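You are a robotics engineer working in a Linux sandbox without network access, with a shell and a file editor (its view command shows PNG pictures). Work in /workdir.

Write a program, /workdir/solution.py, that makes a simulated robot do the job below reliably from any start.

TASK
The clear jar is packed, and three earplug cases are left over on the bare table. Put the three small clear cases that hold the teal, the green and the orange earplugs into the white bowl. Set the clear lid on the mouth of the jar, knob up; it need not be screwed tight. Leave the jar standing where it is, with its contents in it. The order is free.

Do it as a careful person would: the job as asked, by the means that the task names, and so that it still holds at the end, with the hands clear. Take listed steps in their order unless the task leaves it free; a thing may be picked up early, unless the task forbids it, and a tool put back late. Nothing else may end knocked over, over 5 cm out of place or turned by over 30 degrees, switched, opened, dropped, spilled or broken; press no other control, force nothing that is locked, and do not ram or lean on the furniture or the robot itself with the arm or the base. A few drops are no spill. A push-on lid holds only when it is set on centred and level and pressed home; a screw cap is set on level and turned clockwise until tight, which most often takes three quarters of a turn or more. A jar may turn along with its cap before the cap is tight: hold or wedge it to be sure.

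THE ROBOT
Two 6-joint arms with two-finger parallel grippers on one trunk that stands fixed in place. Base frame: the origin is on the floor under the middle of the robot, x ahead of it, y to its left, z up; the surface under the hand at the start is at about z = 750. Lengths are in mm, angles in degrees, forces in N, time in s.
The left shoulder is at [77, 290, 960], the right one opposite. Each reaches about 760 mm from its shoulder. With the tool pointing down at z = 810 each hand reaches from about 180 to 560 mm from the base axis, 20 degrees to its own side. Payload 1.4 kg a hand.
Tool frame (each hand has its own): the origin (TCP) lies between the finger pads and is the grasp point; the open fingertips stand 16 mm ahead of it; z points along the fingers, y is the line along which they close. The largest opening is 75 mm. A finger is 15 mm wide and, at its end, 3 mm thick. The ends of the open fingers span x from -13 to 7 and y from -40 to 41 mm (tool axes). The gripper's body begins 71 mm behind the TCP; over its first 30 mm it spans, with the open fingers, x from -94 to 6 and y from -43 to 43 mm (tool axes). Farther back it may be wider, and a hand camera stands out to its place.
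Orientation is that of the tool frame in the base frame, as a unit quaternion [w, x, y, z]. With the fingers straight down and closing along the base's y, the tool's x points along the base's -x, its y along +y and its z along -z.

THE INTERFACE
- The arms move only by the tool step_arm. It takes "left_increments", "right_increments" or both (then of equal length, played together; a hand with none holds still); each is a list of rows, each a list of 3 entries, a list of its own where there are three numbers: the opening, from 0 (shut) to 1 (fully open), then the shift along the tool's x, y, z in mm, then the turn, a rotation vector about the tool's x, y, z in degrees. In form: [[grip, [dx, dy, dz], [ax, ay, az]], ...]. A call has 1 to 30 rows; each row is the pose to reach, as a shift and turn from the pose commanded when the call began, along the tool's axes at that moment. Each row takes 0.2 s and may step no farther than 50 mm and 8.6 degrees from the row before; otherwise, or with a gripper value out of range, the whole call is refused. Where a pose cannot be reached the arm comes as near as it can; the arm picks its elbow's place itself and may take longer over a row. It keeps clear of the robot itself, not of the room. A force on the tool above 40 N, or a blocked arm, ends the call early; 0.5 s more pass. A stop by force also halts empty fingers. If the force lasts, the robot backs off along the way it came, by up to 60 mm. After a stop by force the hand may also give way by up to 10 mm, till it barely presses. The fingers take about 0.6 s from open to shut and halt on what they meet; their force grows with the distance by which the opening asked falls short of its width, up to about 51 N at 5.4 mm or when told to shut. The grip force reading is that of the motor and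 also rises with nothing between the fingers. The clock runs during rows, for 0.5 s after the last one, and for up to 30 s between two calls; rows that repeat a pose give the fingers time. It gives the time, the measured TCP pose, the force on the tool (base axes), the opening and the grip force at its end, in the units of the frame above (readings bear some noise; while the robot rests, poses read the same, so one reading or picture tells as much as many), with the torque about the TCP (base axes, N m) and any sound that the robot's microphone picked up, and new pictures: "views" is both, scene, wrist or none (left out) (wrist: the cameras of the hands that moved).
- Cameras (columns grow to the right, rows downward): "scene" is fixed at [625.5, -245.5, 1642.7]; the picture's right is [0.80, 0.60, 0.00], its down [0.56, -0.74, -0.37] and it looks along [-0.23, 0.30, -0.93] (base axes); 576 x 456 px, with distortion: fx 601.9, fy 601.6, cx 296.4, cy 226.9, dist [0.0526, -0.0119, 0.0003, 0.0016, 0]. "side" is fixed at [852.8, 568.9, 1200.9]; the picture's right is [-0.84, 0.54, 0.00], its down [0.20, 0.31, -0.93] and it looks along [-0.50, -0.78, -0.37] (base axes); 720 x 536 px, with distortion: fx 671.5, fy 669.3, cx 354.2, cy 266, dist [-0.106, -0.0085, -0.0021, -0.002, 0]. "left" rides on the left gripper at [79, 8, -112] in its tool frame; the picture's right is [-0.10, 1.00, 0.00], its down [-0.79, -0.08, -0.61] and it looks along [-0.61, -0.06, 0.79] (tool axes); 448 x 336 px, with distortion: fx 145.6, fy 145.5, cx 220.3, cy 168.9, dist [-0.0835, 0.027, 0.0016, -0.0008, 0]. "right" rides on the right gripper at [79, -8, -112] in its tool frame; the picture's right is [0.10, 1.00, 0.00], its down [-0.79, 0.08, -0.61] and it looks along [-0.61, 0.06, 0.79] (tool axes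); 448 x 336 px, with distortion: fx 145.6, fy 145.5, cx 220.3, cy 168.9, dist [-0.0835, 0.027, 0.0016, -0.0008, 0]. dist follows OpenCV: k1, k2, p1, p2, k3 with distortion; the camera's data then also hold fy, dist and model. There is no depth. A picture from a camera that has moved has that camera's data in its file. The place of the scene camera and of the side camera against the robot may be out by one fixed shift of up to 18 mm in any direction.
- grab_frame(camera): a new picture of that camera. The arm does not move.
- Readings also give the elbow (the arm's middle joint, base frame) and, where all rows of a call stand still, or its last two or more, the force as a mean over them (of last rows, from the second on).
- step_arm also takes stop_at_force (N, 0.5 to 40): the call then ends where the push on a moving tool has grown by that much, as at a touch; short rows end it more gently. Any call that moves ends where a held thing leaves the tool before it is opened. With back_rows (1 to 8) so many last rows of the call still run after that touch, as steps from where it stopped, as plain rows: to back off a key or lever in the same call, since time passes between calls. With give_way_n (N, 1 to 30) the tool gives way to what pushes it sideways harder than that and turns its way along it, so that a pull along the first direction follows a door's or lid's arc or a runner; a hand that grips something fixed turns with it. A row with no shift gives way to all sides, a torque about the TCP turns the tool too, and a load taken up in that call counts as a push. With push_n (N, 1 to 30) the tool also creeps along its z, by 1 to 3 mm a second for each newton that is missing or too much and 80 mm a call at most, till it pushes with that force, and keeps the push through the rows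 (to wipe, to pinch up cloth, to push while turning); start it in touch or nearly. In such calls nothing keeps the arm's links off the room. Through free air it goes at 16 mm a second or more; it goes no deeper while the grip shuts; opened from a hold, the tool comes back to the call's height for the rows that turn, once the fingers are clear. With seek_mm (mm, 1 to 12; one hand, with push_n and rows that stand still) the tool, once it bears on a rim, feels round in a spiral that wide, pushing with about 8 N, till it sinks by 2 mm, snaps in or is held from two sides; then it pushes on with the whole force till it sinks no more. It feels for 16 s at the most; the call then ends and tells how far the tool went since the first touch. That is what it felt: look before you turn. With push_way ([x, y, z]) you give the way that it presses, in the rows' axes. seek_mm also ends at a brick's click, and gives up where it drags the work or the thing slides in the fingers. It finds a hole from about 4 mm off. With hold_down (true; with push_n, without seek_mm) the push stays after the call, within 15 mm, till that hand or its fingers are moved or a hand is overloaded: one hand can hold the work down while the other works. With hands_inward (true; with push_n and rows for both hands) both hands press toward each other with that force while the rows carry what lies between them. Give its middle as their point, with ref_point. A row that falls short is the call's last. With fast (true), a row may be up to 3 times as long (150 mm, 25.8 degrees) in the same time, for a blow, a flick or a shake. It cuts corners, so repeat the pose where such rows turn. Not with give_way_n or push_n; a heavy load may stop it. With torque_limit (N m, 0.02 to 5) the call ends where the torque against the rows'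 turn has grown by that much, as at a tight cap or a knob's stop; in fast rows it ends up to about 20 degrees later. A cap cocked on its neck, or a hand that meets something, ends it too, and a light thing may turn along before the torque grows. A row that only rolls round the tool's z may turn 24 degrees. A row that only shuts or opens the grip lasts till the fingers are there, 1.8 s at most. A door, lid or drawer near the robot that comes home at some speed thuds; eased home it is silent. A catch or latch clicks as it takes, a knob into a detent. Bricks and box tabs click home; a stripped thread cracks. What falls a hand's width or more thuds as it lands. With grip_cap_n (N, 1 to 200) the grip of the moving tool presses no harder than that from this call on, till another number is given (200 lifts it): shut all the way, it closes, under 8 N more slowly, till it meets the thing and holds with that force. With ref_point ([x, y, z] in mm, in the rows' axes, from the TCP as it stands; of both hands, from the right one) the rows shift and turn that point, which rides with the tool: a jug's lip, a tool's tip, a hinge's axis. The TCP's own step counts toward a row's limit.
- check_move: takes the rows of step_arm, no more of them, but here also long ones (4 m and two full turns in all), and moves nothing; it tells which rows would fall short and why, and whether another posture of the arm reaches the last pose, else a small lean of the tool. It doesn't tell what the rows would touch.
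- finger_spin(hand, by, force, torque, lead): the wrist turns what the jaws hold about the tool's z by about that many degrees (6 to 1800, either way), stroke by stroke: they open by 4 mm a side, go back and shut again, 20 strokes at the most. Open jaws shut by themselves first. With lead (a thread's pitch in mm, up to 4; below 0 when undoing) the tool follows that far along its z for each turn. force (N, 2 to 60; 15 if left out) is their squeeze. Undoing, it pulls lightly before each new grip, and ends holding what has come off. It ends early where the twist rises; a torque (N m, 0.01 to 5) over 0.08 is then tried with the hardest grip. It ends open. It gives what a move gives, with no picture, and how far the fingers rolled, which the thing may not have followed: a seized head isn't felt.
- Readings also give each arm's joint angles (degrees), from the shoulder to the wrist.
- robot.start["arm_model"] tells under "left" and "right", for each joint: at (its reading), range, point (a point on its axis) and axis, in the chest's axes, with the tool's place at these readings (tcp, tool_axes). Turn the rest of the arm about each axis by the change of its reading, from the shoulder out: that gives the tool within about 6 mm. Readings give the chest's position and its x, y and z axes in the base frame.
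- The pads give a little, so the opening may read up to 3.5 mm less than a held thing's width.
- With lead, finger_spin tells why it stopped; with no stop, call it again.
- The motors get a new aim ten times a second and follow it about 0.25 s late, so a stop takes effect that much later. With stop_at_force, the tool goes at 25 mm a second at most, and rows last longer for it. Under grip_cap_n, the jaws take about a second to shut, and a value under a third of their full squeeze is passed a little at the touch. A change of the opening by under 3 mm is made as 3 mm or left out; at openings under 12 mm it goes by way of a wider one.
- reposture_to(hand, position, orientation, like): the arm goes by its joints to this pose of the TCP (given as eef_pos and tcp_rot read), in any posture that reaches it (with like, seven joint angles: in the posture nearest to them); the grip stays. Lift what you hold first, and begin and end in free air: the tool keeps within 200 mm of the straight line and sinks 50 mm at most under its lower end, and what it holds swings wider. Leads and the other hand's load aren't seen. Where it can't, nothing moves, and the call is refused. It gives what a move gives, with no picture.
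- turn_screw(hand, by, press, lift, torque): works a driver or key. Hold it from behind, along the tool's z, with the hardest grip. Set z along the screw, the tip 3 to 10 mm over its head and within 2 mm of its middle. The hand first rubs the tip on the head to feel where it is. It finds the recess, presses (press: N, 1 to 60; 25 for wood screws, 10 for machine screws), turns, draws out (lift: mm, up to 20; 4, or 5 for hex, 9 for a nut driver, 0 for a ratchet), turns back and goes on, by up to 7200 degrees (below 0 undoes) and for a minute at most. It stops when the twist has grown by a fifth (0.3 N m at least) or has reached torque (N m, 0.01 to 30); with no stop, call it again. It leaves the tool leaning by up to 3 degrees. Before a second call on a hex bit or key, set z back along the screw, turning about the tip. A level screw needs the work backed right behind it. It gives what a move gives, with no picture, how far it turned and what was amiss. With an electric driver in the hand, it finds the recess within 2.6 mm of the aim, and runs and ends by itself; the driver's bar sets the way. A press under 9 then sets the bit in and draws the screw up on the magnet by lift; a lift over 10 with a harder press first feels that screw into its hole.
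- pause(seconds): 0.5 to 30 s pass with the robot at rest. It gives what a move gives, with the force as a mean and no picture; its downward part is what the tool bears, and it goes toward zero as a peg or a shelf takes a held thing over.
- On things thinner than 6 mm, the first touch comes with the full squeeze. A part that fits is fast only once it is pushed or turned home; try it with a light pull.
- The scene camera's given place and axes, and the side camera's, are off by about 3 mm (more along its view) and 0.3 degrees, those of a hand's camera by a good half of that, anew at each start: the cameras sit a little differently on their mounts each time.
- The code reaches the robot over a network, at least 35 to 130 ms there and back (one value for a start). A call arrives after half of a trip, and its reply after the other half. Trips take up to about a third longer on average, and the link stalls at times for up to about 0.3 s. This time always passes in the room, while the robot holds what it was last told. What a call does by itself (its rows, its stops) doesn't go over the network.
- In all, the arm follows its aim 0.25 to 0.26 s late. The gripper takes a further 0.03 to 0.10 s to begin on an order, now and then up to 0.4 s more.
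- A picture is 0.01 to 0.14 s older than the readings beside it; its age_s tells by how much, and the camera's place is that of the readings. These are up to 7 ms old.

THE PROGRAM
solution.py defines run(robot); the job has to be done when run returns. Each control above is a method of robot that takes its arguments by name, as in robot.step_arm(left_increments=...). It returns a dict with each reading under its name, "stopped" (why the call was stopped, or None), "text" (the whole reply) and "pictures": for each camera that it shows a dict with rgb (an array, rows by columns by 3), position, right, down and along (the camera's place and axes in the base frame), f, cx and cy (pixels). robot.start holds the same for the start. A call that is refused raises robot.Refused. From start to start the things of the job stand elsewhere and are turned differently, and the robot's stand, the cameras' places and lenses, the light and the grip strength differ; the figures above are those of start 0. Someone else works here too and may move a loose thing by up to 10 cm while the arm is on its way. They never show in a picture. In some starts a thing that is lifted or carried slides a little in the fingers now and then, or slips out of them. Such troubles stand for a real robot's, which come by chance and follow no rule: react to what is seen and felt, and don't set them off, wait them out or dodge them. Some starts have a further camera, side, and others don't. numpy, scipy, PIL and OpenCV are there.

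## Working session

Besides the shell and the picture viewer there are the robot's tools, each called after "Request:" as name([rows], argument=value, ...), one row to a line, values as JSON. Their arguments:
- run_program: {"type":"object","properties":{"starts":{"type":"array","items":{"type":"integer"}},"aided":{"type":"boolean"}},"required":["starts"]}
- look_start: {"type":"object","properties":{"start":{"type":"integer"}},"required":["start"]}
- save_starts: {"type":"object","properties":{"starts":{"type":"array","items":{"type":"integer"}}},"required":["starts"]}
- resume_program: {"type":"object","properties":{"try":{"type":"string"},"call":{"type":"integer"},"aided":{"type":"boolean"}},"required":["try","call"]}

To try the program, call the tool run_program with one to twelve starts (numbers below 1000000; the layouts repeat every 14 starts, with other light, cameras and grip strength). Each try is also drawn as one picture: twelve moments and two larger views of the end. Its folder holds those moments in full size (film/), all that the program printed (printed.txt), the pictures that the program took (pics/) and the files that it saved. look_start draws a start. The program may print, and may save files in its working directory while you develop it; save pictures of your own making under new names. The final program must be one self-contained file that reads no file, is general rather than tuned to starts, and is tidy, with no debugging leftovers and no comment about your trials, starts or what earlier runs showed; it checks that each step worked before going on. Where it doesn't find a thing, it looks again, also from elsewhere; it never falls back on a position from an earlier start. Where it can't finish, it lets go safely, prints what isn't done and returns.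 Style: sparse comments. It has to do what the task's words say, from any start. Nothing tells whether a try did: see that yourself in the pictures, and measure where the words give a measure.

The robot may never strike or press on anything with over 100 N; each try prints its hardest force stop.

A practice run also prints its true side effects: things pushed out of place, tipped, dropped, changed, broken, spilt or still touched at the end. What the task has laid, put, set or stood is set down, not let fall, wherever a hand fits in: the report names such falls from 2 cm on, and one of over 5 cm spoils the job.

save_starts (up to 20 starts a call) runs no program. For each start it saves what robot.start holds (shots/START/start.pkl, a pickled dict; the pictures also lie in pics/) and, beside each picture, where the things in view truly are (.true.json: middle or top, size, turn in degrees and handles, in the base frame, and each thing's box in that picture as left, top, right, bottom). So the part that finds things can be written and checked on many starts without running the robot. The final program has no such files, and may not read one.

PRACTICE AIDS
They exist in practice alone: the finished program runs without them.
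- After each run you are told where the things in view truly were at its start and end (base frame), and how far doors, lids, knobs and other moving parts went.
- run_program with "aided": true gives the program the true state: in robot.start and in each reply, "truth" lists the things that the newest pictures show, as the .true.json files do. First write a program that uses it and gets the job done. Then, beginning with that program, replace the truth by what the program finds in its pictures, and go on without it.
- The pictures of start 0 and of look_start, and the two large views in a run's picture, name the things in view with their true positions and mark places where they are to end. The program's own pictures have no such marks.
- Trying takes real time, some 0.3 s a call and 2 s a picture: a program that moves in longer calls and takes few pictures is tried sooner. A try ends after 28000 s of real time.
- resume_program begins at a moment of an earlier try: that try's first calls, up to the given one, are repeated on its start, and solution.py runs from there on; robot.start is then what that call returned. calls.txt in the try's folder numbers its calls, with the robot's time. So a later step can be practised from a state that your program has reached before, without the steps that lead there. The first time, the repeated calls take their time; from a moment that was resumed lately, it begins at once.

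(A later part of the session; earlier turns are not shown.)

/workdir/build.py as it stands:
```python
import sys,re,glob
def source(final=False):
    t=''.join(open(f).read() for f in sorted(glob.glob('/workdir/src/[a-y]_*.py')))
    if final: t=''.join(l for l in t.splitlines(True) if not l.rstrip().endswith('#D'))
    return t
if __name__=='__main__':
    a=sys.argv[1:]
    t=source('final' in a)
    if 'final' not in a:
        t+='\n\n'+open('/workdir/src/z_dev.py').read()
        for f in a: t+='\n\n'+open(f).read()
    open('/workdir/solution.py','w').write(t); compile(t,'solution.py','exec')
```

```bash
cd /workdir; sed -n 341,670p src/d_job.py; cat src/z_dev.py; cat f1.py x2.py
```

```text
                    with suppress(Trouble):
                        self.look(arm)
                    arm.move(spot, 5, (5, 5, 3), 2)
                    self.release(arm, arm.opening + 15, 50)
                    thing.pose = None
                    return
        self.let_go(arm)

    def let_go(self, arm):
        """Lowers the load onto whatever is below and opens the hand."""
        thing, drop = self.held, 0
        height = carry(arm.tool @ self.hold, thing.hull)[:, 2].min() - TABLE
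        while drop < height and self.room([raised(arm.tool, -drop)], arm.opening) > 1:
            drop += 2
        with suppress(Trouble):
            arm.move(raised(arm.tool, -drop), 4)
        thing.pose, self.held = None, None
        arm.set_grip(56)

    def withdraw(self, arm):
        """Empties the hand and takes the arm out of the scene camera's way."""
        if self.held is not None and arm.grip == 0:
            arm.set_grip(0, SQUEEZE)
            if arm.opening < 10:
                self.held.pose, self.held = None, None
            elif not self.at_neck(arm) or self.lift_off(arm):
                self.set_aside(arm)
        spot = pose([230, 380 if arm is self.left else -300, 980], facing(0))
        if norm(gap(arm.tool, spot)[:3]) > 40:
            rise = min(60, TABLE + 175 - arm.tool[2, 3])
            if rise > 10 and arm.reaches(raised(arm.tool, rise), 20, 1):
                arm.move(raised(arm.tool, rise), 12)
            arm.grip = 56
            self.travel(arm, spot)
        if arm.adrift:
            arm.recover_aim()

    def clear_away(self):
        for arm in self.right, self.left:
            self.withdraw(arm)

    # The cases

    def swing(self, thing):
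        """Each further try comes from another side, for another view and another grip."""
        return (0, -60, 60)[max(0, self.tries[thing] - 1) % 3]

    def case_grasp(self, arm, case):
        """The cheapest grasp that is in reach and clear of the other things, best across the plugs."""
        fingers = np.vstack([finger_points(44, side) for side in (1, -1)])
        options, swing = [], self.swing(case)
        for quarter, skew, pitch, lean in itertools.product(
                (1, 3) if case.on_edge else range(4), (0, 16, -16), (0, 8, 16, 26, 36), (0, 5, -5, 10, -10, 16, -16)):
            azimuth = heading(case.pose[:3, 0]) + 90 * quarter + skew
            roll = (azimuth - arm.bearing(case.place) + 180) % 360 - 180
            if abs(roll) < 110:
                axes = facing(azimuth, pitch, lean)
                cost = 0.3 * abs(pitch - 8) + 1.2 * abs(lean) + abs(skew) + 14 * (quarter % 2 == 0)
                cost += 0.5 * abs(roll - swing) if swing else 0.1 * abs(roll)
                middle = case.place + case.height / 2 * UP - axes @ [-2, 0, 9]
                options.append((cost + 0.05 * norm(turn(axes @ arm.tool[:3, :3].T)),
                                pose([*middle[:2], TABLE + 2.5 - (fingers @ axes[2]).min()], axes)))
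        for least in 14, 6:
            for _, grasp in sorted(options, key=lambda option: option[0]):
                column = [raised(grasp, z) for z in (100, 60, 30, 0)]
                if (arm.reaches(grasp) and self.room(column, 56, case) > least and arm.reaches(column[0])
                        and arm.allowed(column)):
                    log("grasp", grasp[:3, 3], arm.solve(grasp)[0], "z", grasp[:3, 2] * 57, "cost", round(_, 1), least)  #D
                    return grasp
        raise Trouble(f"the {case.name} cannot be reached")

    def pick_case(self, arm, case):
        arm.grip = 56
        self.hover(arm, case, lambda: raised(self.case_grasp(arm, case), 100))
        offset = np.linalg.inv(case.pose) @ self.case_grasp(arm, case)
        self.travel(arm, raised(case.pose @ offset, 48), 15)
        self.look(arm, case, True)
        arm.move(raised(case.pose @ offset, 22 + case.height - 18), 10, (3, 3, 6))
        self.look(arm, case, True)
        arm.move(case.pose @ offset, 6, (2.5, 2.5, 2))
        self.take(arm, case, (29, 41))
        self.lift(arm)

    def pitch_for(self, arm, place, heights, least, elbow, what):
        """The steepest pitch, in the arm's own plane, at which it reaches these heights over a place."""
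        for bend, pitch in [*itertools.product([elbow], range(least, 55, 2)), *itertools.product([18], range(40, 71, 2))]:
            if all(arm.reaches(pose(place + z * UP, facing(arm.bearing(place), pitch)), bend) for z in heights):
                return pitch
        raise Trouble(f"the {what} is out of reach")

    def bowl_pitch(self, arm):
        return self.pitch_for(arm, self.bowl.place + 20 * way(arm.bearing(self.bowl.place)), (35, 100), 16, 36, "bowl")

    def bowl_spot(self, arm):
        """The lowest pose at which the held case rests in the bowl; the first one goes to the far side."""
        azimuth = arm.bearing(self.bowl.place)
        axes = facing(azimuth, self.bowl_pitch(arm))
        middle = axes @ carry(self.hold, self.held.height / 2 * UP)
        points = np.vstack([carry(self.hold, self.held.hull), hand_points(46)]) @ axes.T - middle
        options = []
        for radius, angle in [(0, 0), *itertools.product((11, 20, 25), range(0, 360, 30))]:
            spot = radius * way(azimuth + angle)
            flat = (points + spot)[:, :2]
            floor = self.bowl.top(np.hypot(*flat.T))
            covered = (np.linalg.norm(flat[:, None] - self.filled, axis=2) < 8).any(1)
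            height = (np.where(covered, np.maximum(floor, 30), floor) - points[:, 2]).max()
            cost = height if len(self.filled) else height + 0.8 * norm(spot - 20 * way(azimuth))
            options.append((cost, self.bowl.place + spot + height * UP - middle))
        log("bowl spot", self.bowl_pitch(arm), min(options, key=lambda option: option[0])[1] + middle - self.bowl.place)  #D
        return pose(min(options, key=lambda option: option[0])[1], axes)

    def put_case(self, arm):
        def above(rise, least=0):
            # The flatter the hand, the lower its camera.
            spot, extra = self.bowl_spot(arm), 1.7 * max(0, self.bowl_pitch(arm) - 28)
            spot = raised(spot, max(rise, TABLE + least - spot[2, 3]))
            return pose(extra * (UP - 0.4 * way(arm.bearing(self.bowl.place)))) @ spot

        case = self.held
        self.hover(arm, self.bowl, lambda: above(25, 98), 20)
        arm.move(above(25), 10, (3, 3, 8))
        with suppress(Trouble):
            self.look(arm, self.bowl, True)
        arm.move(self.bowl_spot(arm), 5, (6, 6, 5), 2)
        self.release(arm, 46, 60)
        self.cases.remove(case)
        self.stowed.append(case)
        self.filled = np.vstack([self.filled, (carry(case.pose, 0.7 * case.hull) - self.bowl.place)[:, :2]])

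    # The lid

    def jar_pitch(self, arm):
        return self.pitch_for(arm, self.jar.place, (120, 170), 26, 50, "jar")

    def lid_grasp(self, arm):
        knob, pitch = carry(self.lid.pose, KNOB), self.jar_pitch(arm)
        if self.on_jar():
            knob[2] += max(0, TABLE + SEAT - self.lid.place[2])
        swings = sorted(range(-80, 81, 20), key=lambda swing: abs(swing - (0 if self.on_jar() else self.swing(self.lid) / 2)))
        for least, swing in itertools.product((14, 6), swings):
            axes = facing(arm.bearing(knob) + swing, pitch)
            grasp = pose(knob - axes @ [-1, 0, 4], axes)
            column = [raised(grasp, z) for z in (45 if self.on_jar() else 85, 30, 0)]
            if self.room(column, 45, self.lid) > least and arm.reaches(grasp, 30) and arm.allowed(column):
                return grasp
        raise Trouble("the lid cannot be reached")

    def pick_lid(self, arm):
        def look():
            return self.look_at_mouth(arm) if self.on_jar() else self.look(arm, self.lid, True)

        arm.grip = 45
        if not self.on_jar():
            self.hover(arm, self.lid, lambda: raised(self.lid_grasp(arm), 85))
        self.travel(arm, raised(self.lid_grasp(arm), 40), 15)
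        look()
        arm.move(raised(self.lid_grasp(arm), 14), 6, (2, 2, 5))
        look()
        arm.move(self.lid_grasp(arm), 4, (1.5, 1.5, 2))
        self.take(arm, self.lid, (13, 22))

    def at_neck(self, arm):
        if self.held is not self.lid or self.jar.pose is None:
            return False
        place = (arm.tool @ self.hold)[:3, 3]
        return apart(place, self.jar.place) < 45 and 70 < place[2] - TABLE < MOUTH + 30

    def lift_off(self, arm):
        """Lifts the lid off the neck, unless the jar comes along: then the thread has caught it and it stays on."""
        low = arm.tool
        arm.move(raised(low, 12), 2, (9, 9, 3), 2)
        view = arm.view()[0]
        self.hide_contents(view)
        self.lid.pose, view.overlapping = arm.tool @ self.hold, [self.lid, self.jar]
        rise = gap(arm.tool, low)[:3]
        jar = best_fit(view, self.jar, [self.jar.pose, pose(rise) @ self.jar.pose], [1, 1, 8, 0.5, 0.5, 1], NEAR)[1]
        log("lift off", rise, jar[:3, 3] - self.jar.place, lid_truth())  #D
        if jar[2, 3] - TABLE > rise[2] / 2:
            arm.move(low, 2, (2, 2, 2), 2)
            self.release(arm, 42, 35)
            self.lid_done = True
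            return False
        arm.move(raised(low, np.clip(TABLE + MOUTH + 47 - self.lid.place[2], 25, 45)), 4)
        return True

    def outwards(self, arm):
        return arm.bearing(self.jar.place) + self.swing(self.lid) / 4

    def over_jar(self, arm, height, out=0.0, tilt=0.0):
        """The tool's pose that has the held lid's rim at this height, so far out, its near edge tilted down."""
        azimuth, axes = self.outwards(arm), arm.tool[:3, :3]
        axes = rot((azimuth - heading(axes[:, 1]) + 90) * UP) @ axes
        axes = rot(np.degrees(np.cross(axes @ self.hold[:3, 2], UP))) @ axes
        axes = rot(-tilt * way(azimuth + 90)) @ axes
        return pose(self.jar.place + height * UP + out * way(azimuth) - axes @ self.hold[:3, 3], axes)

    def steer_lid(self, arm, aim, *how):
        """Moves the lid over the mouth and looks. Returns how far out from the jar's axis it is, and how high."""
        arm.move(self.over_jar(arm, *aim), *how)
        self.look_at_mouth(arm)
        return (self.lid.place - self.jar.place) @ way(self.outwards(arm)), self.lid.place[2] - TABLE

    def hook_lid(self, arm, back):
        """The fit is too close to go straight down: the near edge is hooked over the neck and drawn in first."""
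        self.steer_lid(arm, (MOUTH + 22, back, TILT), 5)
        self.steer_lid(arm, (MOUTH + 12, back, TILT), 3, (1.5, 1.5, 4), 3)
        for depth in 1, 4, 7:
            out, landed = self.steer_lid(arm, (MOUTH - depth, back, TILT), 2)
            if landed < MOUTH + 1:
                break
            if out > -3:
                return False
        for _ in range(2):
            out, height = self.steer_lid(arm, (MOUTH - 4, max(1.5, out + 4), TILT), 1.5)
            if height < landed - 2:
                break
        for height in SEAT + 1, SEAT - 3:
            out = self.steer_lid(arm, (height, np.clip(out + 1, 1, 5), 1), 1.5)[0]
            if self.rim() < SEATED:
                return True
        return False

    def put_lid(self, arm):
        self.hover(arm, self.jar, lambda: self.over_jar(arm, MOUTH + 32), 18)
        for back in -6.5, -7.5, -5, -9:
            log("attempt", (-6.5, -7.5, -5, -9).index(back))  #D
            if self.hook_lid(arm, back):
                self.release(arm, 42, 8)
                return self.check_lid(arm)
            if not self.lift_off(arm):
                return
        raise Trouble("the lid does not go over the neck")

    def check_lid(self, arm):
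        self.look_at_mouth(arm)
        self.lid_done = self.rim() < SEATED and apart(self.lid.place, self.jar.place) < 8
        log("seated", self.lid_done)  #D

    # The whole

    def choose(self, arms, *plans):
        for arm in arms:
            try:
                for plan in plans:
                    plan(arm)
                return arm
            except Trouble:
                if arm is arms[-1]:
                    raise

    def stow(self, case):
        arm = self.choose((self.right, self.left), self.bowl_pitch, lambda arm: self.case_grasp(arm, case))
        self.pick_case(arm, case)
        self.put_case(arm)

    def close_jar(self):
        arms = (self.right, self.left) if self.tries[self.lid] == 5 else (self.left, self.right)
        arm = self.choose(arms, self.lid_grasp)
        self.pick_lid(arm)
        if not self.at_neck(arm):
            self.lift(arm)
        elif not self.lift_off(arm):
            return
        self.put_lid(arm)

    def next_thing(self):
        """The case nearest to the bowl, the lid last; what gave trouble waits for the others."""
        ready = []
        if self.bowl.pose is not None:
            ready = sorted((case for case in self.cases if case.pose is not None),
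                           key=lambda case: apart(case.place, self.bowl.place))
        if not self.lid_done and self.lid.pose is not None and self.jar.pose is not None:
            ready.append(self.lid)
        return min((thing for thing in ready if self.tries[thing] < 6), key=lambda thing: self.tries[thing] // 2, default=None)

    def work(self):
        troubled = False
        for _ in range(24):
            try:
                self.clear_away()
                self.survey(troubled)
                troubled = False
                if self.lid_done and not self.cases:
                    return
                if any(self.sought[thing] < 2 for thing in self.missing()):
                    self.search_by_hand()
                thing = self.next_thing()
                if thing is None:
                    if any(self.sought[thing] < 2 for thing in self.missing()):
                        continue
                    return
                self.tries[thing] += 1
                self.sought[thing] = 0
                if thing is self.lid:
                    self.close_jar()
                else:
                    self.stow(thing)
            except Trouble as trouble:
                troubled = True
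                print(f"Beginning again: {trouble}.")
                log("TROUBLE", trouble)  #D
                tell("trouble")  #D

    def finish(self):
        for arm in self.right, self.left:
            with suppress(Trouble):
                if self.held is not None and arm.grip == 0:
                    self.let_go(arm)
                self.withdraw(arm)
        for case in self.cases:
            print(f"Not done: the {case.name}", "was not found on the table, nor set into the bowl."
                  if case.pose is None else "is not in the bowl.")
        if not self.lid_done:
            print("Not done: the lid is not seated on the jar.")
        elif not self.cases:
            print("Done: the three cases are in the bowl and the lid is on the jar.")


def run(robot):
    job = Job(robot)
    try:
        job.work()
    finally:
        job.finish()
import pickle,time,traceback
np.set_printoptions(precision=1,suppress=True,linewidth=250)
class DEV: out=None;truth={};robot=None;pics=[];n=0;calls=0;all=[]
def log(*a):
    if DEV.out: print('[%d]'%DEV.calls,*a,file=DEV.out,flush=True)
NAMES={'bowl':'bowl','jar':'knobbed jar','lid':'jar lid'}
def tpos(t): return np.array(t['centre'] if 'centre' in t else t.get('top',[0,0,0]),float)
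def versus(thing,frame):
    T=[t for t in DEV.all if t['name']==NAMES.get(thing.name,'earplug case')]
    if not T or frame is None: return ''
    return 'vs true %s'%min((frame[:2,3]-tpos(t)[:2] for t in T),key=norm)
def lid_truth():
    a=[t for t in DEV.all if t['name']=='jar lid'];b=[t for t in DEV.all if t['name']=='knobbed jar']
    if a and b: return '%s tilt %s jar %s %s'%(tpos(a[0])-tpos(b[0])+[0,0,28],a[0].get('tilt'),tpos(b[0])[:2],b[0].get('tilt'))
def tell(tag):
    if not DEV.all: return log(tag)
    DEV.robot.grab_frame(camera='scene')
    log(tag,[(t['name'][:5],tpos(t).round().astype(int).tolist(),t.get('tilt'),t.get('now')) for t in DEV.all if t['name'] in('earplug case','jar lid','knobbed jar','bowl') or t['name']=='case lid' and abs(t.get('now',0))>2])
def snap(view,found,tag):
    H,W=view.clear.shape;im=np.zeros((H,W),np.float32)
    for t,f in found.items():
        if f is not None and view.box(t,f,0): im+=view.draw(t.layers[0],f,(0,0,W,H))
    a=np.linalg.norm(edge_field(im,1),axis=2);b=np.linalg.norm(edge_field(view.tints[0],1),axis=2)*(.4+.6*view.clear)
    o=np.clip(np.dstack([b,b,a])*150,0,255).astype(np.uint8)
    cv2.imwrite('o_%03d_%s.png'%(DEV.calls,tag),np.hstack([view.rgb[...,::-1],o]))
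class Spy:
    def __init__(s,r): s.r=r;s.start=r.start;s.Refused=r.Refused
    def __getattr__(s,n):
        def f(**k):
            rep=getattr(s.r,n)(**k);DEV.calls+=1
            if rep.get('truth') and rep.get('pictures'): DEV.all=rep['truth']
            return rep
        return f
_run=run
def run(robot):
    cv2.setNumThreads(1)
    DEV.out=open('out.txt','w');DEV.robot=Spy(robot);t0=time.time()
    try: _run(DEV.robot)
    except Exception:
        log(traceback.format_exc());print(traceback.format_exc()[-400:])
    log('real time',time.time()-t0)
FAULTS={1:[('drop','case','mid'),('shift','lid',(50,-40)),('drop','lid',1)],
3:[('shift','case',(25,15)),('drop','case','over'),('drop','lid',2)],
5:[('hide','case'),('hide','lid'),('shift','bowl',(-30,20)),('drop','lid','mid')],
6:[('shift','case',(-60,70)),('shift','jar',(60,50)),('trouble','lid',3)],
8:[('hide','orange'),('hide','jar'),('drop','case','low'),('drop','lid','over')],
12:[('shift','case',(40,-30)),('shift','jar',(-20,25)),('drop','lid',3)]}
import os
def _run(robot):
    job=Job(robot)
    b=tpos([t for t in robot.start['truth'] if t['name']=='bowl'][0])
    L=[(654,-113),(535,-209),(699,-96),(554,-122),(615,-267),(510,-187),(532,-135),(646,-168),(553,-31),(532,-106),(603,-133),(669,-140),(570,-201),(578,-225)]
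    k=int(np.argmin([apart(b,np.array(l)) for l in L])); todo=list(FAULTS.get(k,[])); log('FAULTS',k,todo)
    def due(f):
        if f in todo: todo.remove(f); log('INJECT',f); return True
    def drop(arm):
        arm.set_grip(arm.opening+4,28); arm.set_grip(0,28); tell('dropped'); raise Trouble('injected drop')
    def wrap(name,before=None,after=None):
        f=getattr(job,name)
        def g(*a,**kw):
            if before: before(*a)
            r=f(*a,**kw)
            if after: after(*a)
            return r
        setattr(job,name,g)
    def shift(t,d): t.pose=pose([*d,0])@t.pose
    def pre_hover(arm,t,*a):
        n=t.name.split()[-1]
        for f in list(todo):
            if f[0]=='shift' and f[1]==n and due(f): shift(t,f[2]); break
        if job.held is not None:
            h=job.held.name.split()[-1]
            if due(('drop',h,'low')): drop(arm)
            if due(('drop',h,'mid')):
                g=a[0](); arm.move(nudged(arm.tool,gap(g,arm.tool)*.4)); drop(arm)
    def post_hover(arm,t,*a):
        if job.held is not None and due(('drop',job.held.name.split()[-1],'over')): drop(arm)
    looks=[0]
    def post_mouth(arm):
        if job.held is job.lid:
            looks[0]+=1
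            if due(('drop','lid',looks[0])): drop(arm)
            if due(('trouble','lid',looks[0])): raise Trouble('injected')
    hidden=[]
    def post_survey():
        for f in list(todo):
            if f[0]=='hide' and due(f):
                t={'case':job.cases[1],'lid':job.lid,'jar':job.jar,'bowl':job.bowl,'orange':job.cases[0]}[f[1]]; t.pose=None
    wrap('hover',pre_hover,post_hover); wrap('look_at_mouth',None,post_mouth); wrap('survey',None,post_survey)
    if ('nocases',) in todo: job.cases=[]; job.cases_gone=True
    try: job.work()
    finally: job.finish()
```

```bash
cd /workdir; cp -r src old/src_019; python build.py x2.py f1.py; wc -l solution.py; cat sm.sh; cat at.py | head -30
```

```text
1355 solution.py
for d in "$@"; do echo "== $d $(tail -1 $d/out.txt) $(grep -c ' lid 0' $d/out.txt) looks; rim $(grep ' lid 0' $d/out.txt | tail -1 | sed -E 's/.*rim ([0-9.]+).*/\1/')"; grep -E "TROUBLE|follow [a-z ]* (0.[6-9]|1.)|attempt [1-9]|check_move|Traceback|Error|reposture|seated False|inspect|lift off" $d/out.txt | cut -c1-170 | head -${N:-12}; done
import re,sys,glob,numpy as np,json
def nums(s): return np.array([float(x) for x in re.findall(r'-?\d+\.?\d*(?:e-?\d+)?',s)])
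JAR={0:(620,53),1:(578,25),2:(618,105),3:(542,69),4:(566,63),5:(529,30),6:(566,39),7:(578,85),8:(579,150),9:(527,145),10:(612,197),11:(578,96),12:(575,81),13:(585,65)}
for d in sys.argv[1:]:
    s=int(d.split('start')[1]);u=np.array(JAR[s%14])-[77,290];u=u/np.linalg.norm(u);v=np.array([-u[1],u[0]]);line=''
    for l in open(d+'/out.txt'):
        if 'attempt' in l:
            if line: print(line)
            line='%s a%s'%(d.split('/')[1].replace('_start',':'),l.split()[-1])
        m=re.search(r'\] lid .* rim (\S+) rel \[(.*?)\] .*true (?:\[(.*?)\]|None)',l)
        if m and line:
            e=nums(m[2]);t=nums(m[3]) if m[3] else e*0
            if e[2]<117: line+=' |%.0f,%.0f,%.0f(%.0f,%.0f,%.0f)'%(e[:2]@u,e[:2]@v,e[2],t[:2]@u,t[:2]@v,t[2])
        if 'seated' in l: line+=' '+l.split()[-1]
    print(line)
```

Request:
run_program(starts=[15,17,19,20,22,26], aided=true)

```text
start 15: the program ran to its end; ended at 10 s after 5 calls; force stops 0; side effects: none; picture: runs/020_start15/film.png
truly, at the start (base frame, mm): earplug case middle [420.0, -72.0, 755.0], turned 170.0 degrees; bowl middle [535.0, -209.0, 773.0], turned -59.0 degrees; earplug case middle [345.0, -104.0, 755.0], turned 170.0 degrees; earplug case middle [307.0, -48.0, 755.0], turned 98.0 degrees; jar lid middle [410.0, 70.0, 772.0], turned 180.0 degrees; knobbed jar middle [578.0, 25.0, 800.0], turned -77.0 degrees; case lid middle [345.0, -104.0, 765.0], turned to -0.0 degrees (shut 0.0, open 170.0); earplug middle [338.0, -104.0, 757.0], turned -97.0 degrees; earplug middle [352.0, -105.0, 757.0], turned 83.0 degrees; case lid middle [307.0, -48.0, 765.0], turned to -0.0 degrees (shut 0.0, open 170.0); earplug middle [309.0, -55.0, 757.0], turned 11.0 degrees; earplug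 middle [305.0, -41.0, 757.0], turned -169.0 degrees; case lid middle [420.0, -72.0, 765.0], turned to -0.0 degrees (shut 0.0, open 170.0); earplug middle [413.0, -71.0, 757.0], turned -97.0 degrees; earplug middle [427.0, -72.0, 757.0], turned 83.0 degrees; case lid middle [578.0, 25.0, 785.0], turned to -0.0 degrees (shut 0.0, open 170.0)
truly, at the end (base frame, mm): earplug case middle [420.0, -72.0, 755.0], turned 170.0 degrees; bowl middle [535.0, -209.0, 773.0], turned -59.0 degrees; earplug case middle [345.0, -104.0, 755.0], turned 170.0 degrees; earplug case middle [307.0, -48.0, 755.0], turned 98.0 degrees; jar lid middle [410.0, 70.0, 772.0], turned 180.0 degrees; knobbed jar middle [578.0, 25.0, 800.0], turned -77.0 degrees; case lid middle [345.0, -104.0, 765.0], turned to -0.0 degrees (shut 0.0, open 170.0); earplug middle [338.0, -104.0, 757.0], turned -97.0 degrees; earplug middle [352.0, -105.0, 757.0], turned 83.0 degrees; case lid middle [307.0, -48.0, 765.0], turned to -0.0 degrees (shut 0.0, open 170.0); earplug middle [309.0, -55.0, 757.0], turned 11.0 degrees; earplug middle [305.0, -41.0, 757.0], turned -169.0 degrees; case lid middle [420.0, -72.0, 765.0], turned to -0.0 degrees (shut 0.0, open 170.0); earplug middle [413.0, -71.0, 757.0], turned -97.0 degrees; earplug middle [427.0, -72.0, 757.0], turned 83.0 degrees
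truly, parts that move: case lid turns from 0 (shut) to 170 (open) degrees: -0 at the start, -0 to -0 on the way, -0 at the end; case lid turns from 0 (shut) to 170 (open) degrees: -0 at the start, -0 to -0 on the way, -0 at the end; case lid turns from 0 (shut) to 170 (open) degrees: -0 at the start, -0 to -0 on the way, -0 at the end; case lid turns from 0 (shut) to 170 (open) degrees: -0 at the start, -0 to -0 on the way, -0 at the end
Not done: the orange case is not in the bowl.
Not done: the teal or green case is not in the bowl.
Not done: the teal or green case is not in the bowl.
Not done: the lid is not seated on the jar.
n run
    try: _run(DEV.robot)
         ~~~~^^^^^^^^^^^
  File "solution.py", line 1346, in _run
    try: job.work()
         ~~~~~~~~^^
  File "solution.py", line 1214, in work
    self.survey(troubled)
    ~~~~~~~~~~~^^^^^^^^^^
  File "solution.py", line 1318, in g
    if after: after(*a)
              ~~~~~^^^^
TypeError: _run.<locals>.post_survey() takes 0 positional arguments but 1 was given

start 17: the program ran to its end; ended at 11 s after 5 calls; force stops 0; side effects: none; picture: runs/020_start17/film.png
truly, at the start (base frame, mm): earplug case middle [446.0, 13.0, 755.0], turned -128.0 degrees; bowl middle [554.0, -122.0, 773.0], turned -27.0 degrees; earplug case middle [389.0, -81.0, 755.0], turned 13.0 degrees; earplug case middle [313.0, -22.0, 755.0], turned 153.0 degrees; jar lid middle [410.0, 120.0, 772.0], turned 180.0 degrees; knobbed jar middle [542.0, 69.0, 800.0], turned 6.0 degrees; case lid middle [389.0, -81.0, 765.0], turned to -0.0 degrees (shut 0.0, open 170.0); case lid middle [313.0, -22.0, 765.0], turned to -0.0 degrees (shut 0.0, open 170.0); earplug middle [382.0, -84.0, 757.0], turned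 -74.0 degrees; earplug middle [319.0, -24.0, 757.0], turned 66.0 degrees; earplug middle [395.0, -79.0, 757.0], turned 106.0 degrees; earplug middle [307.0, -20.0, 757.0], turned -114.0 degrees; case lid middle [446.0, 13.0, 765.0], turned to -0.0 degrees (shut 0.0, open 170.0); earplug middle [442.0, 7.0, 757.0], turned -34.0 degrees; earplug middle [449.0, 19.0, 757.0], turned 145.0 degrees; earplug middle [535.0, 67.0, 777.0]
truly, at the end (base frame, mm): earplug case middle [446.0, 13.0, 755.0], turned -128.0 degrees; bowl middle [554.0, -122.0, 773.0], turned -27.0 degrees; earplug case middle [389.0, -81.0, 755.0], turned 13.0 degrees; earplug case middle [313.0, -22.0, 755.0], turned 153.0 degrees; jar lid middle [410.0, 120.0, 772.0], turned 180.0 degrees; knobbed jar middle [542.0, 69.0, 800.0], turned 6.0 degrees; case lid middle [389.0, -81.0, 765.0], turned to -0.0 degrees (shut 0.0, open 170.0); earplug middle [382.0, -84.0, 757.0], turned -74.0 degrees; earplug middle [395.0, -79.0, 757.0], turned 106.0 degrees; case lid middle [313.0, -22.0, 765.0], turned to -0.0 degrees (shut 0.0, open 170.0); earplug middle [319.0, -24.0, 757.0], turned 66.0 degrees; earplug middle [307.0, -20.0, 757.0], turned -114.0 degrees; earplug middle [442.0, 7.0, 757.0], turned -34.0 degrees; case lid middle [446.0, 13.0, 765.0], turned to -0.0 degrees (shut 0.0, open 170.0); earplug middle [449.0, 19.0, 757.0], turned 145.0 degrees
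truly, parts that move: case lid turns from 0 (shut) to 170 (open) degrees: -0 at the start, -0 to -0 on the way, -0 at the end; case lid turns from 0 (shut) to 170 (open) degrees: -0 at the start, -0 to -0 on the way, -0 at the end; case lid turns from 0 (shut) to 170 (open) degrees: -0 at the start, -0 to -0 on the way, -0 at the end; case lid turns from 0 (shut) to 170 (open) degrees: -0 at the start, -0 to -0 on the way, -0 at the end
Not done: the orange case is not in the bowl.
Not done: the teal or green case is not in the bowl.
Not done: the teal or green case is not in the bowl.
Not done: the lid is not seated on the jar.
n run
    try: _run(DEV.robot)
         ~~~~^^^^^^^^^^^
  File "solution.py", line 1346, in _run
    try: job.work()
         ~~~~~~~~^^
  File "solution.py", line 1214, in work
    self.survey(troubled)
    ~~~~~~~~~~~^^^^^^^^^^
  File "solution.py", line 1318, in g
    if after: after(*a)
              ~~~~~^^^^
TypeError: _run.<locals>.post_survey() takes 0 positional arguments but 1 was given

start 19: the program ran to its end; ended at 10 s after 5 calls; force stops 0; side effects: none; picture: runs/020_start19/film.png
truly, at the start (base frame, mm): earplug case middle [360.0, -28.0, 755.0], turned 21.0 degrees; bowl middle [510.0, -187.0, 773.0], turned -110.0 degrees; earplug case middle [318.0, -110.0, 755.0], turned -134.0 degrees; earplug case middle [250.0, -30.0, 755.0], turned 104.0 degrees; jar lid middle [360.0, 70.0, 772.0], turned 180.0 degrees; knobbed jar middle [529.0, 30.0, 800.0], turned 60.0 degrees; case lid middle [318.0, -110.0, 765.0], turned to -0.0 degrees (shut 0.0, open 170.0); earplug middle [314.0, -115.0, 757.0], turned -41.0 degrees; earplug middle [322.0, -105.0, 757.0], turned 139.0 degrees; case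 lid middle [250.0, -30.0, 765.0], turned to -0.0 degrees (shut 0.0, open 170.0); case lid middle [360.0, -28.0, 765.0], turned to -0.0 degrees (shut 0.0, open 170.0); earplug middle [252.0, -36.0, 757.0], turned 17.0 degrees; earplug middle [354.0, -32.0, 757.0], turned -66.0 degrees; earplug middle [248.0, -24.0, 757.0], turned -163.0 degrees; earplug middle [366.0, -25.0, 757.0], turned 114.0 degrees; case lid middle [529.0, 30.0, 785.0], turned to -0.0 degrees (shut 0.0, open 170.0)
truly, at the end (base frame, mm): earplug case middle [360.0, -28.0, 755.0], turned 21.0 degrees; bowl middle [510.0, -187.0, 773.0], turned -110.0 degrees; earplug case middle [318.0, -110.0, 755.0], turned -134.0 degrees; earplug case middle [250.0, -30.0, 755.0], turned 104.0 degrees; jar lid middle [360.0, 70.0, 772.0], turned 180.0 degrees; knobbed jar middle [529.0, 30.0, 800.0], turned 60.0 degrees; case lid middle [318.0, -110.0, 765.0], turned to -0.0 degrees (shut 0.0, open 170.0); earplug middle [314.0, -115.0, 757.0], turned -41.0 degrees; earplug middle [322.0, -105.0, 757.0], turned 139.0 degrees; earplug middle [252.0, -36.0, 757.0], turned 17.0 degrees; case lid middle [250.0, -30.0, 765.0], turned to -0.0 degrees (shut 0.0, open 170.0); earplug middle [248.0, -24.0, 757.0], turned -163.0 degrees; case lid middle [360.0, -28.0, 765.0], turned to -0.0 degrees (shut 0.0, open 170.0); earplug middle [354.0, -32.0, 757.0], turned -66.0 degrees; earplug middle [366.0, -25.0, 757.0], turned 114.0 degrees; case lid middle [553.0, 442.0, 769.0], turned to -0.0 degrees (shut 0.0, open 170.0)
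truly, parts that move: case lid turns from 0 (shut) to 170 (open) degrees: -0 at the start, -0 to -0 on the way, -0 at the end; case lid turns from 0 (shut) to 170 (open) degrees: -0 at the start, -0 to -0 on the way, -0 at the end; case lid turns from 0 (shut) to 170 (open) degrees: -0 at the start, -0 to -0 on the way, -0 at the end; case lid turns from 0 (shut) to 170 (open) degrees: -0 at the start, -0 to -0 on the way, -0 at the end; case lid turns from 0 (shut) to 170 (open) degrees: -0 at the start, -0 to -0 on the way, -0 at the end
Not done: the orange case is not in the bowl.
Not done: the teal or green case is not in the bowl.
Not done: the teal or green case is not in the bowl.
Not done: the lid is not seated on the jar.
n run
    try: _run(DEV.robot)
         ~~~~^^^^^^^^^^^
  File "solution.py", line 1346, in _run
    try: job.work()
         ~~~~~~~~^^
  File "solution.py", line 1214, in work
    self.survey(troubled)
    ~~~~~~~~~~~^^^^^^^^^^
  File "solution.py", line 1318, in g
    if after: after(*a)
              ~~~~~^^^^
TypeError: _run.<locals>.post_survey() takes 0 positional arguments but 1 was given

start 20: the program ran to its end; ended at 11 s after 5 calls; force stops 0; side effects: none; picture: runs/020_start20/film.png
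truly, at the start (base frame, mm): earplug case middle [433.0, 13.0, 755.0], turned -150.0 degrees; bowl middle [532.0, -135.0, 773.0], turned 150.0 degrees; earplug case middle [404.0, -58.0, 755.0], turned 108.0 degrees; earplug case middle [303.0, 4.0, 755.0], turned 160.0 degrees; jar lid middle [410.0, 120.0, 772.0], turned 180.0 degrees; knobbed jar middle [566.0, 39.0, 800.0], turned -97.0 degrees; case lid middle [303.0, 4.0, 765.0], turned to -0.0 degrees (shut 0.0, open 170.0); earplug middle [296.0, 5.0, 757.0], turned -107.0 degrees; earplug middle [310.0, 2.0, 757.0], turned 73.0 degrees; case lid middle [404.0, -58.0, 765.0], turned to -0.0 degrees (shut 0.0, open 170.0); earplug middle [407.0, -64.0, 757.0], turned 22.0 degrees; earplug middle [401.0, -52.0, 757.0], turned -159.0 degrees; case lid middle [433.0, 13.0, 765.0], turned to -0.0 degrees (shut 0.0, open 170.0); earplug middle [428.0, 9.0, 757.0], turned -57.0 degrees; earplug middle [439.0, 17.0, 757.0], turned 123.0 degrees; case lid middle [566.0, 39.0, 785.0], turned to -0.0 degrees (shut 0.0, open 170.0)
truly, at the end (base frame, mm): earplug case middle [433.0, 13.0, 755.0], turned -150.0 degrees; bowl middle [532.0, -135.0, 773.0], turned 150.0 degrees; earplug case middle [404.0, -58.0, 755.0], turned 108.0 degrees; earplug case middle [303.0, 4.0, 755.0], turned 160.0 degrees; jar lid middle [410.0, 120.0, 772.0], turned 180.0 degrees; knobbed jar middle [566.0, 39.0, 800.0], turned -97.0 degrees; case lid middle [404.0, -58.0, 765.0], turned to -0.0 degrees (shut 0.0, open 170.0); earplug middle [407.0, -64.0, 757.0], turned 22.0 degrees; earplug middle [401.0, -52.0, 757.0], turned -159.0 degrees; case lid middle [303.0, 4.0, 765.0], turned to -0.0 degrees (shut 0.0, open 170.0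); earplug middle [310.0, 2.0, 757.0], turned 73.0 degrees; earplug middle [296.0, 5.0, 757.0], turned -107.0 degrees; earplug middle [428.0, 9.0, 757.0], turned -57.0 degrees; case lid middle [433.0, 13.0, 765.0], turned to -0.0 degrees (shut 0.0, open 170.0); earplug middle [439.0, 17.0, 757.0], turned 123.0 degrees
truly, parts that move: case lid turns from 0 (shut) to 170 (open) degrees: -0 at the start, -0 to -0 on the way, -0 at the end; case lid turns from 0 (shut) to 170 (open) degrees: -0 at the start, -0 to -0 on the way, -0 at the end; case lid turns from 0 (shut) to 170 (open) degrees: -0 at the start, -0 to -0 on the way, -0 at the end; case lid turns from 0 (shut) to 170 (open) degrees: -0 at the start, -0 to -0 on the way, -0 at the end
Not done: the orange case is not in the bowl.
Not done: the teal or green case is not in the bowl.
Not done: the teal or green case is not in the bowl.
Not done: the lid is not seated on the jar.
n run
    try: _run(DEV.robot)
         ~~~~^^^^^^^^^^^
  File "solution.py", line 1346, in _run
    try: job.work()
         ~~~~~~~~^^
  File "solution.py", line 1214, in work
    self.survey(troubled)
    ~~~~~~~~~~~^^^^^^^^^^
  File "solution.py", line 1318, in g
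    if after: after(*a)
              ~~~~~^^^^
TypeError: _run.<locals>.post_survey() takes 0 positional arguments but 1 was given

start 22: the program ran to its end; ended at 11 s after 5 calls; force stops 0; side effects: none; picture: runs/020_start22/film.png
truly, at the start (base frame, mm): earplug case middle [447.0, 79.0, 755.0], turned 120.0 degrees; bowl middle [553.0, -31.0, 773.0], turned -178.0 degrees; earplug case middle [435.0, -33.0, 755.0], turned -115.0 degrees; earplug case middle [318.0, 46.0, 755.0], turned 163.0 degrees; jar lid middle [410.0, 170.0, 772.0], turned 180.0 degrees; knobbed jar middle [579.0, 150.0, 800.0], turned 95.0 degrees; case lid middle [318.0, 46.0, 765.0], turned to -0.0 degrees (shut 0.0, open 170.0); earplug middle [311.0, 47.0, 757.0], turned -104.0 degrees; earplug middle [325.0, 45.0, 757.0], turned 76.0 degrees; case lid middle [435.0, -33.0, 765.0], turned to -0.0 degrees (shut 0.0, open 170.0); earplug middle [433.0, -40.0, 757.0], turned -22.0 degrees; earplug middle [437.0, -27.0, 757.0], turned 158.0 degrees; case lid middle [447.0, 79.0, 765.0], turned to -0.0 degrees (shut 0.0, open 170.0); earplug middle [443.0, 84.0, 757.0], turned -147.0 degrees; earplug middle [452.0, 73.0, 757.0], turned 33.0 degrees; case lid middle [579.0, 150.0, 785.0], turned to -0.0 degrees (shut 0.0, open 170.0)
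truly, at the end (base frame, mm): earplug case middle [447.0, 79.0, 755.0], turned 120.0 degrees; bowl middle [553.0, -31.0, 773.0], turned -178.0 degrees; earplug case middle [435.0, -33.0, 755.0], turned -115.0 degrees; earplug case middle [318.0, 46.0, 755.0], turned 163.0 degrees; jar lid middle [410.0, 170.0, 772.0], turned 180.0 degrees; knobbed jar middle [579.0, 150.0, 800.0], turned 95.0 degrees; earplug middle [433.0, -40.0, 757.0], turned -22.0 degrees; case lid middle [435.0, -33.0, 765.0], turned to -0.0 degrees (shut 0.0, open 170.0); case lid middle [318.0, 46.0, 765.0], turned to -0.0 degrees (shut 0.0, open 170.0); earplug middle [311.0, 47.0, 757.0], turned -104.0 degrees; earplug middle [437.0, -27.0, 757.0], turned 158.0 degrees; earplug middle [325.0, 45.0, 757.0], turned 76.0 degrees; earplug middle [443.0, 84.0, 757.0], turned -147.0 degrees; case lid middle [447.0, 79.0, 765.0], turned to -0.0 degrees (shut 0.0, open 170.0); ceiling light switch middle [-21.0, -447.0, 1302.0], turned to 6.0 degrees (shut -6.0, open 6.0); earplug middle [452.0, 73.0, 757.0], turned 33.0 degrees
truly, parts that move: case lid turns from 0 (shut) to 170 (open) degrees: -0 at the start, -0 to -0 on the way, -0 at the end; case lid turns from 0 (shut) to 170 (open) degrees: -0 at the start, -0 to -0 on the way, -0 at the end; case lid turns from 0 (shut) to 170 (open) degrees: -0 at the start, -0 to -0 on the way, -0 at the end; case lid turns from 0 (shut) to 170 (open) degrees: -0 at the start, -0 to -0 on the way, -0 at the end; ceiling light switch turns from -6 (shut) to 6 (open) degrees: 6 at the start, 6 to 6 on the way, 6 at the end
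Not done: the orange case is not in the bowl.
Not done: the teal or green case is not in the bowl.
Not done: the teal or green case is not in the bowl.
Not done: the lid is not seated on the jar.
n run
    try: _run(DEV.robot)
         ~~~~^^^^^^^^^^^
  File "solution.py", line 1346, in _run
    try: job.work()
         ~~~~~~~~^^
  File "solution.py", line 1214, in work
    self.survey(troubled)
    ~~~~~~~~~~~^^^^^^^^^^
  File "solution.py", line 1318, in g
    if after: after(*a)
              ~~~~~^^^^
TypeError: _run.<locals>.post_survey() takes 0 positional arguments but 1 was given

start 26: the program ran to its end; ended at 10 s after 5 calls; force stops 0; side effects: none; picture: runs/020_start26/film.png
truly, at the start (base frame, mm): earplug case middle [450.0, 27.0, 755.0], turned 138.0 degrees; bowl middle [570.0, -201.0, 773.0], turned -112.0 degrees; earplug case middle [410.0, -60.0, 755.0], turned -85.0 degrees; earplug case middle [324.0, 5.0, 755.0], turned 90.0 degrees; jar lid middle [410.0, 120.0, 772.0], turned 180.0 degrees; knobbed jar middle [575.0, 81.0, 800.0], turned -102.0 degrees; case lid middle [410.0, -60.0, 765.0], turned to -0.0 degrees (shut 0.0, open 170.0); case lid middle [324.0, 5.0, 765.0], turned to -0.0 degrees (shut 0.0, open 170.0); earplug middle [411.0, -67.0, 757.0], turned 8.0 degrees; earplug middle [323.0, 12.0, 757.0], turned -177.0 degrees; earplug middle [409.0, -53.0, 757.0], turned -172.0 degrees; earplug middle [325.0, -2.0, 757.0], turned 3.0 degrees; case lid middle [450.0, 27.0, 765.0], turned to -0.0 degrees (shut 0.0, open 170.0); earplug middle [445.0, 31.0, 757.0], turned -129.0 degrees; earplug middle [456.0, 23.0, 757.0], turned 51.0 degrees; case lid middle [575.0, 81.0, 785.0], turned to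 -0.0 degrees (shut 0.0, open 170.0)
truly, at the end (base frame, mm): earplug case middle [450.0, 27.0, 755.0], turned 138.0 degrees; bowl middle [570.0, -201.0, 773.0], turned -112.0 degrees; earplug case middle [410.0, -60.0, 755.0], turned -85.0 degrees; earplug case middle [324.0, 5.0, 755.0], turned 90.0 degrees; jar lid middle [410.0, 120.0, 772.0], turned 180.0 degrees; knobbed jar middle [575.0, 81.0, 800.0], turned -102.0 degrees; case lid middle [410.0, -60.0, 765.0], turned to -0.0 degrees (shut 0.0, open 170.0); earplug middle [411.0, -67.0, 757.0], turned 8.0 degrees; earplug middle [409.0, -53.0, 757.0], turned -172.0 degrees; earplug middle [325.0, -2.0, 757.0], turned 3.0 degrees; case lid middle [324.0, 5.0, 765.0], turned to -0.0 degrees (shut 0.0, open 170.0); earplug middle [323.0, 12.0, 757.0], turned -177.0 degrees
truly, parts that move: case lid turns from 0 (shut) to 170 (open) degrees: -0 at the start, -0 to -0 on the way, -0 at the end; case lid turns from 0 (shut) to 170 (open) degrees: -0 at the start, -0 to -0 on the way, -0 at the end; case lid turns from 0 (shut) to 170 (open) degrees: -0 at the start, -0 to -0 on the way, -0 at the end; case lid turns from 0 (shut) to 170 (open) degrees: -0 at the start, -0 to -0 on the way, -0 at the end
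Not done: the orange case is not in the bowl.
Not done: the teal or green case is not in the bowl.
Not done: the teal or green case is not in the bowl.
Not done: the lid is not seated on the jar.
n run
    try: _run(DEV.robot)
         ~~~~^^^^^^^^^^^
  File "solution.py", line 1346, in _run
    try: job.work()
         ~~~~~~~~^^
  File "solution.py", line 1214, in work
    self.survey(troubled)
    ~~~~~~~~~~~^^^^^^^^^^
  File "solution.py", line 1318, in g
    if after: after(*a)
              ~~~~~^^^^
TypeError: _run.<locals>.post_survey() takes 0 positional arguments but 1 was given
```

```bash
cd /workdir; sed -i 's/def post_survey():/def post_survey(*a):/' x2.py; python build.py x2.py f1.py; grep -n "def post_survey" solution.py
```

```text
1340:    def post_survey(*a):
```

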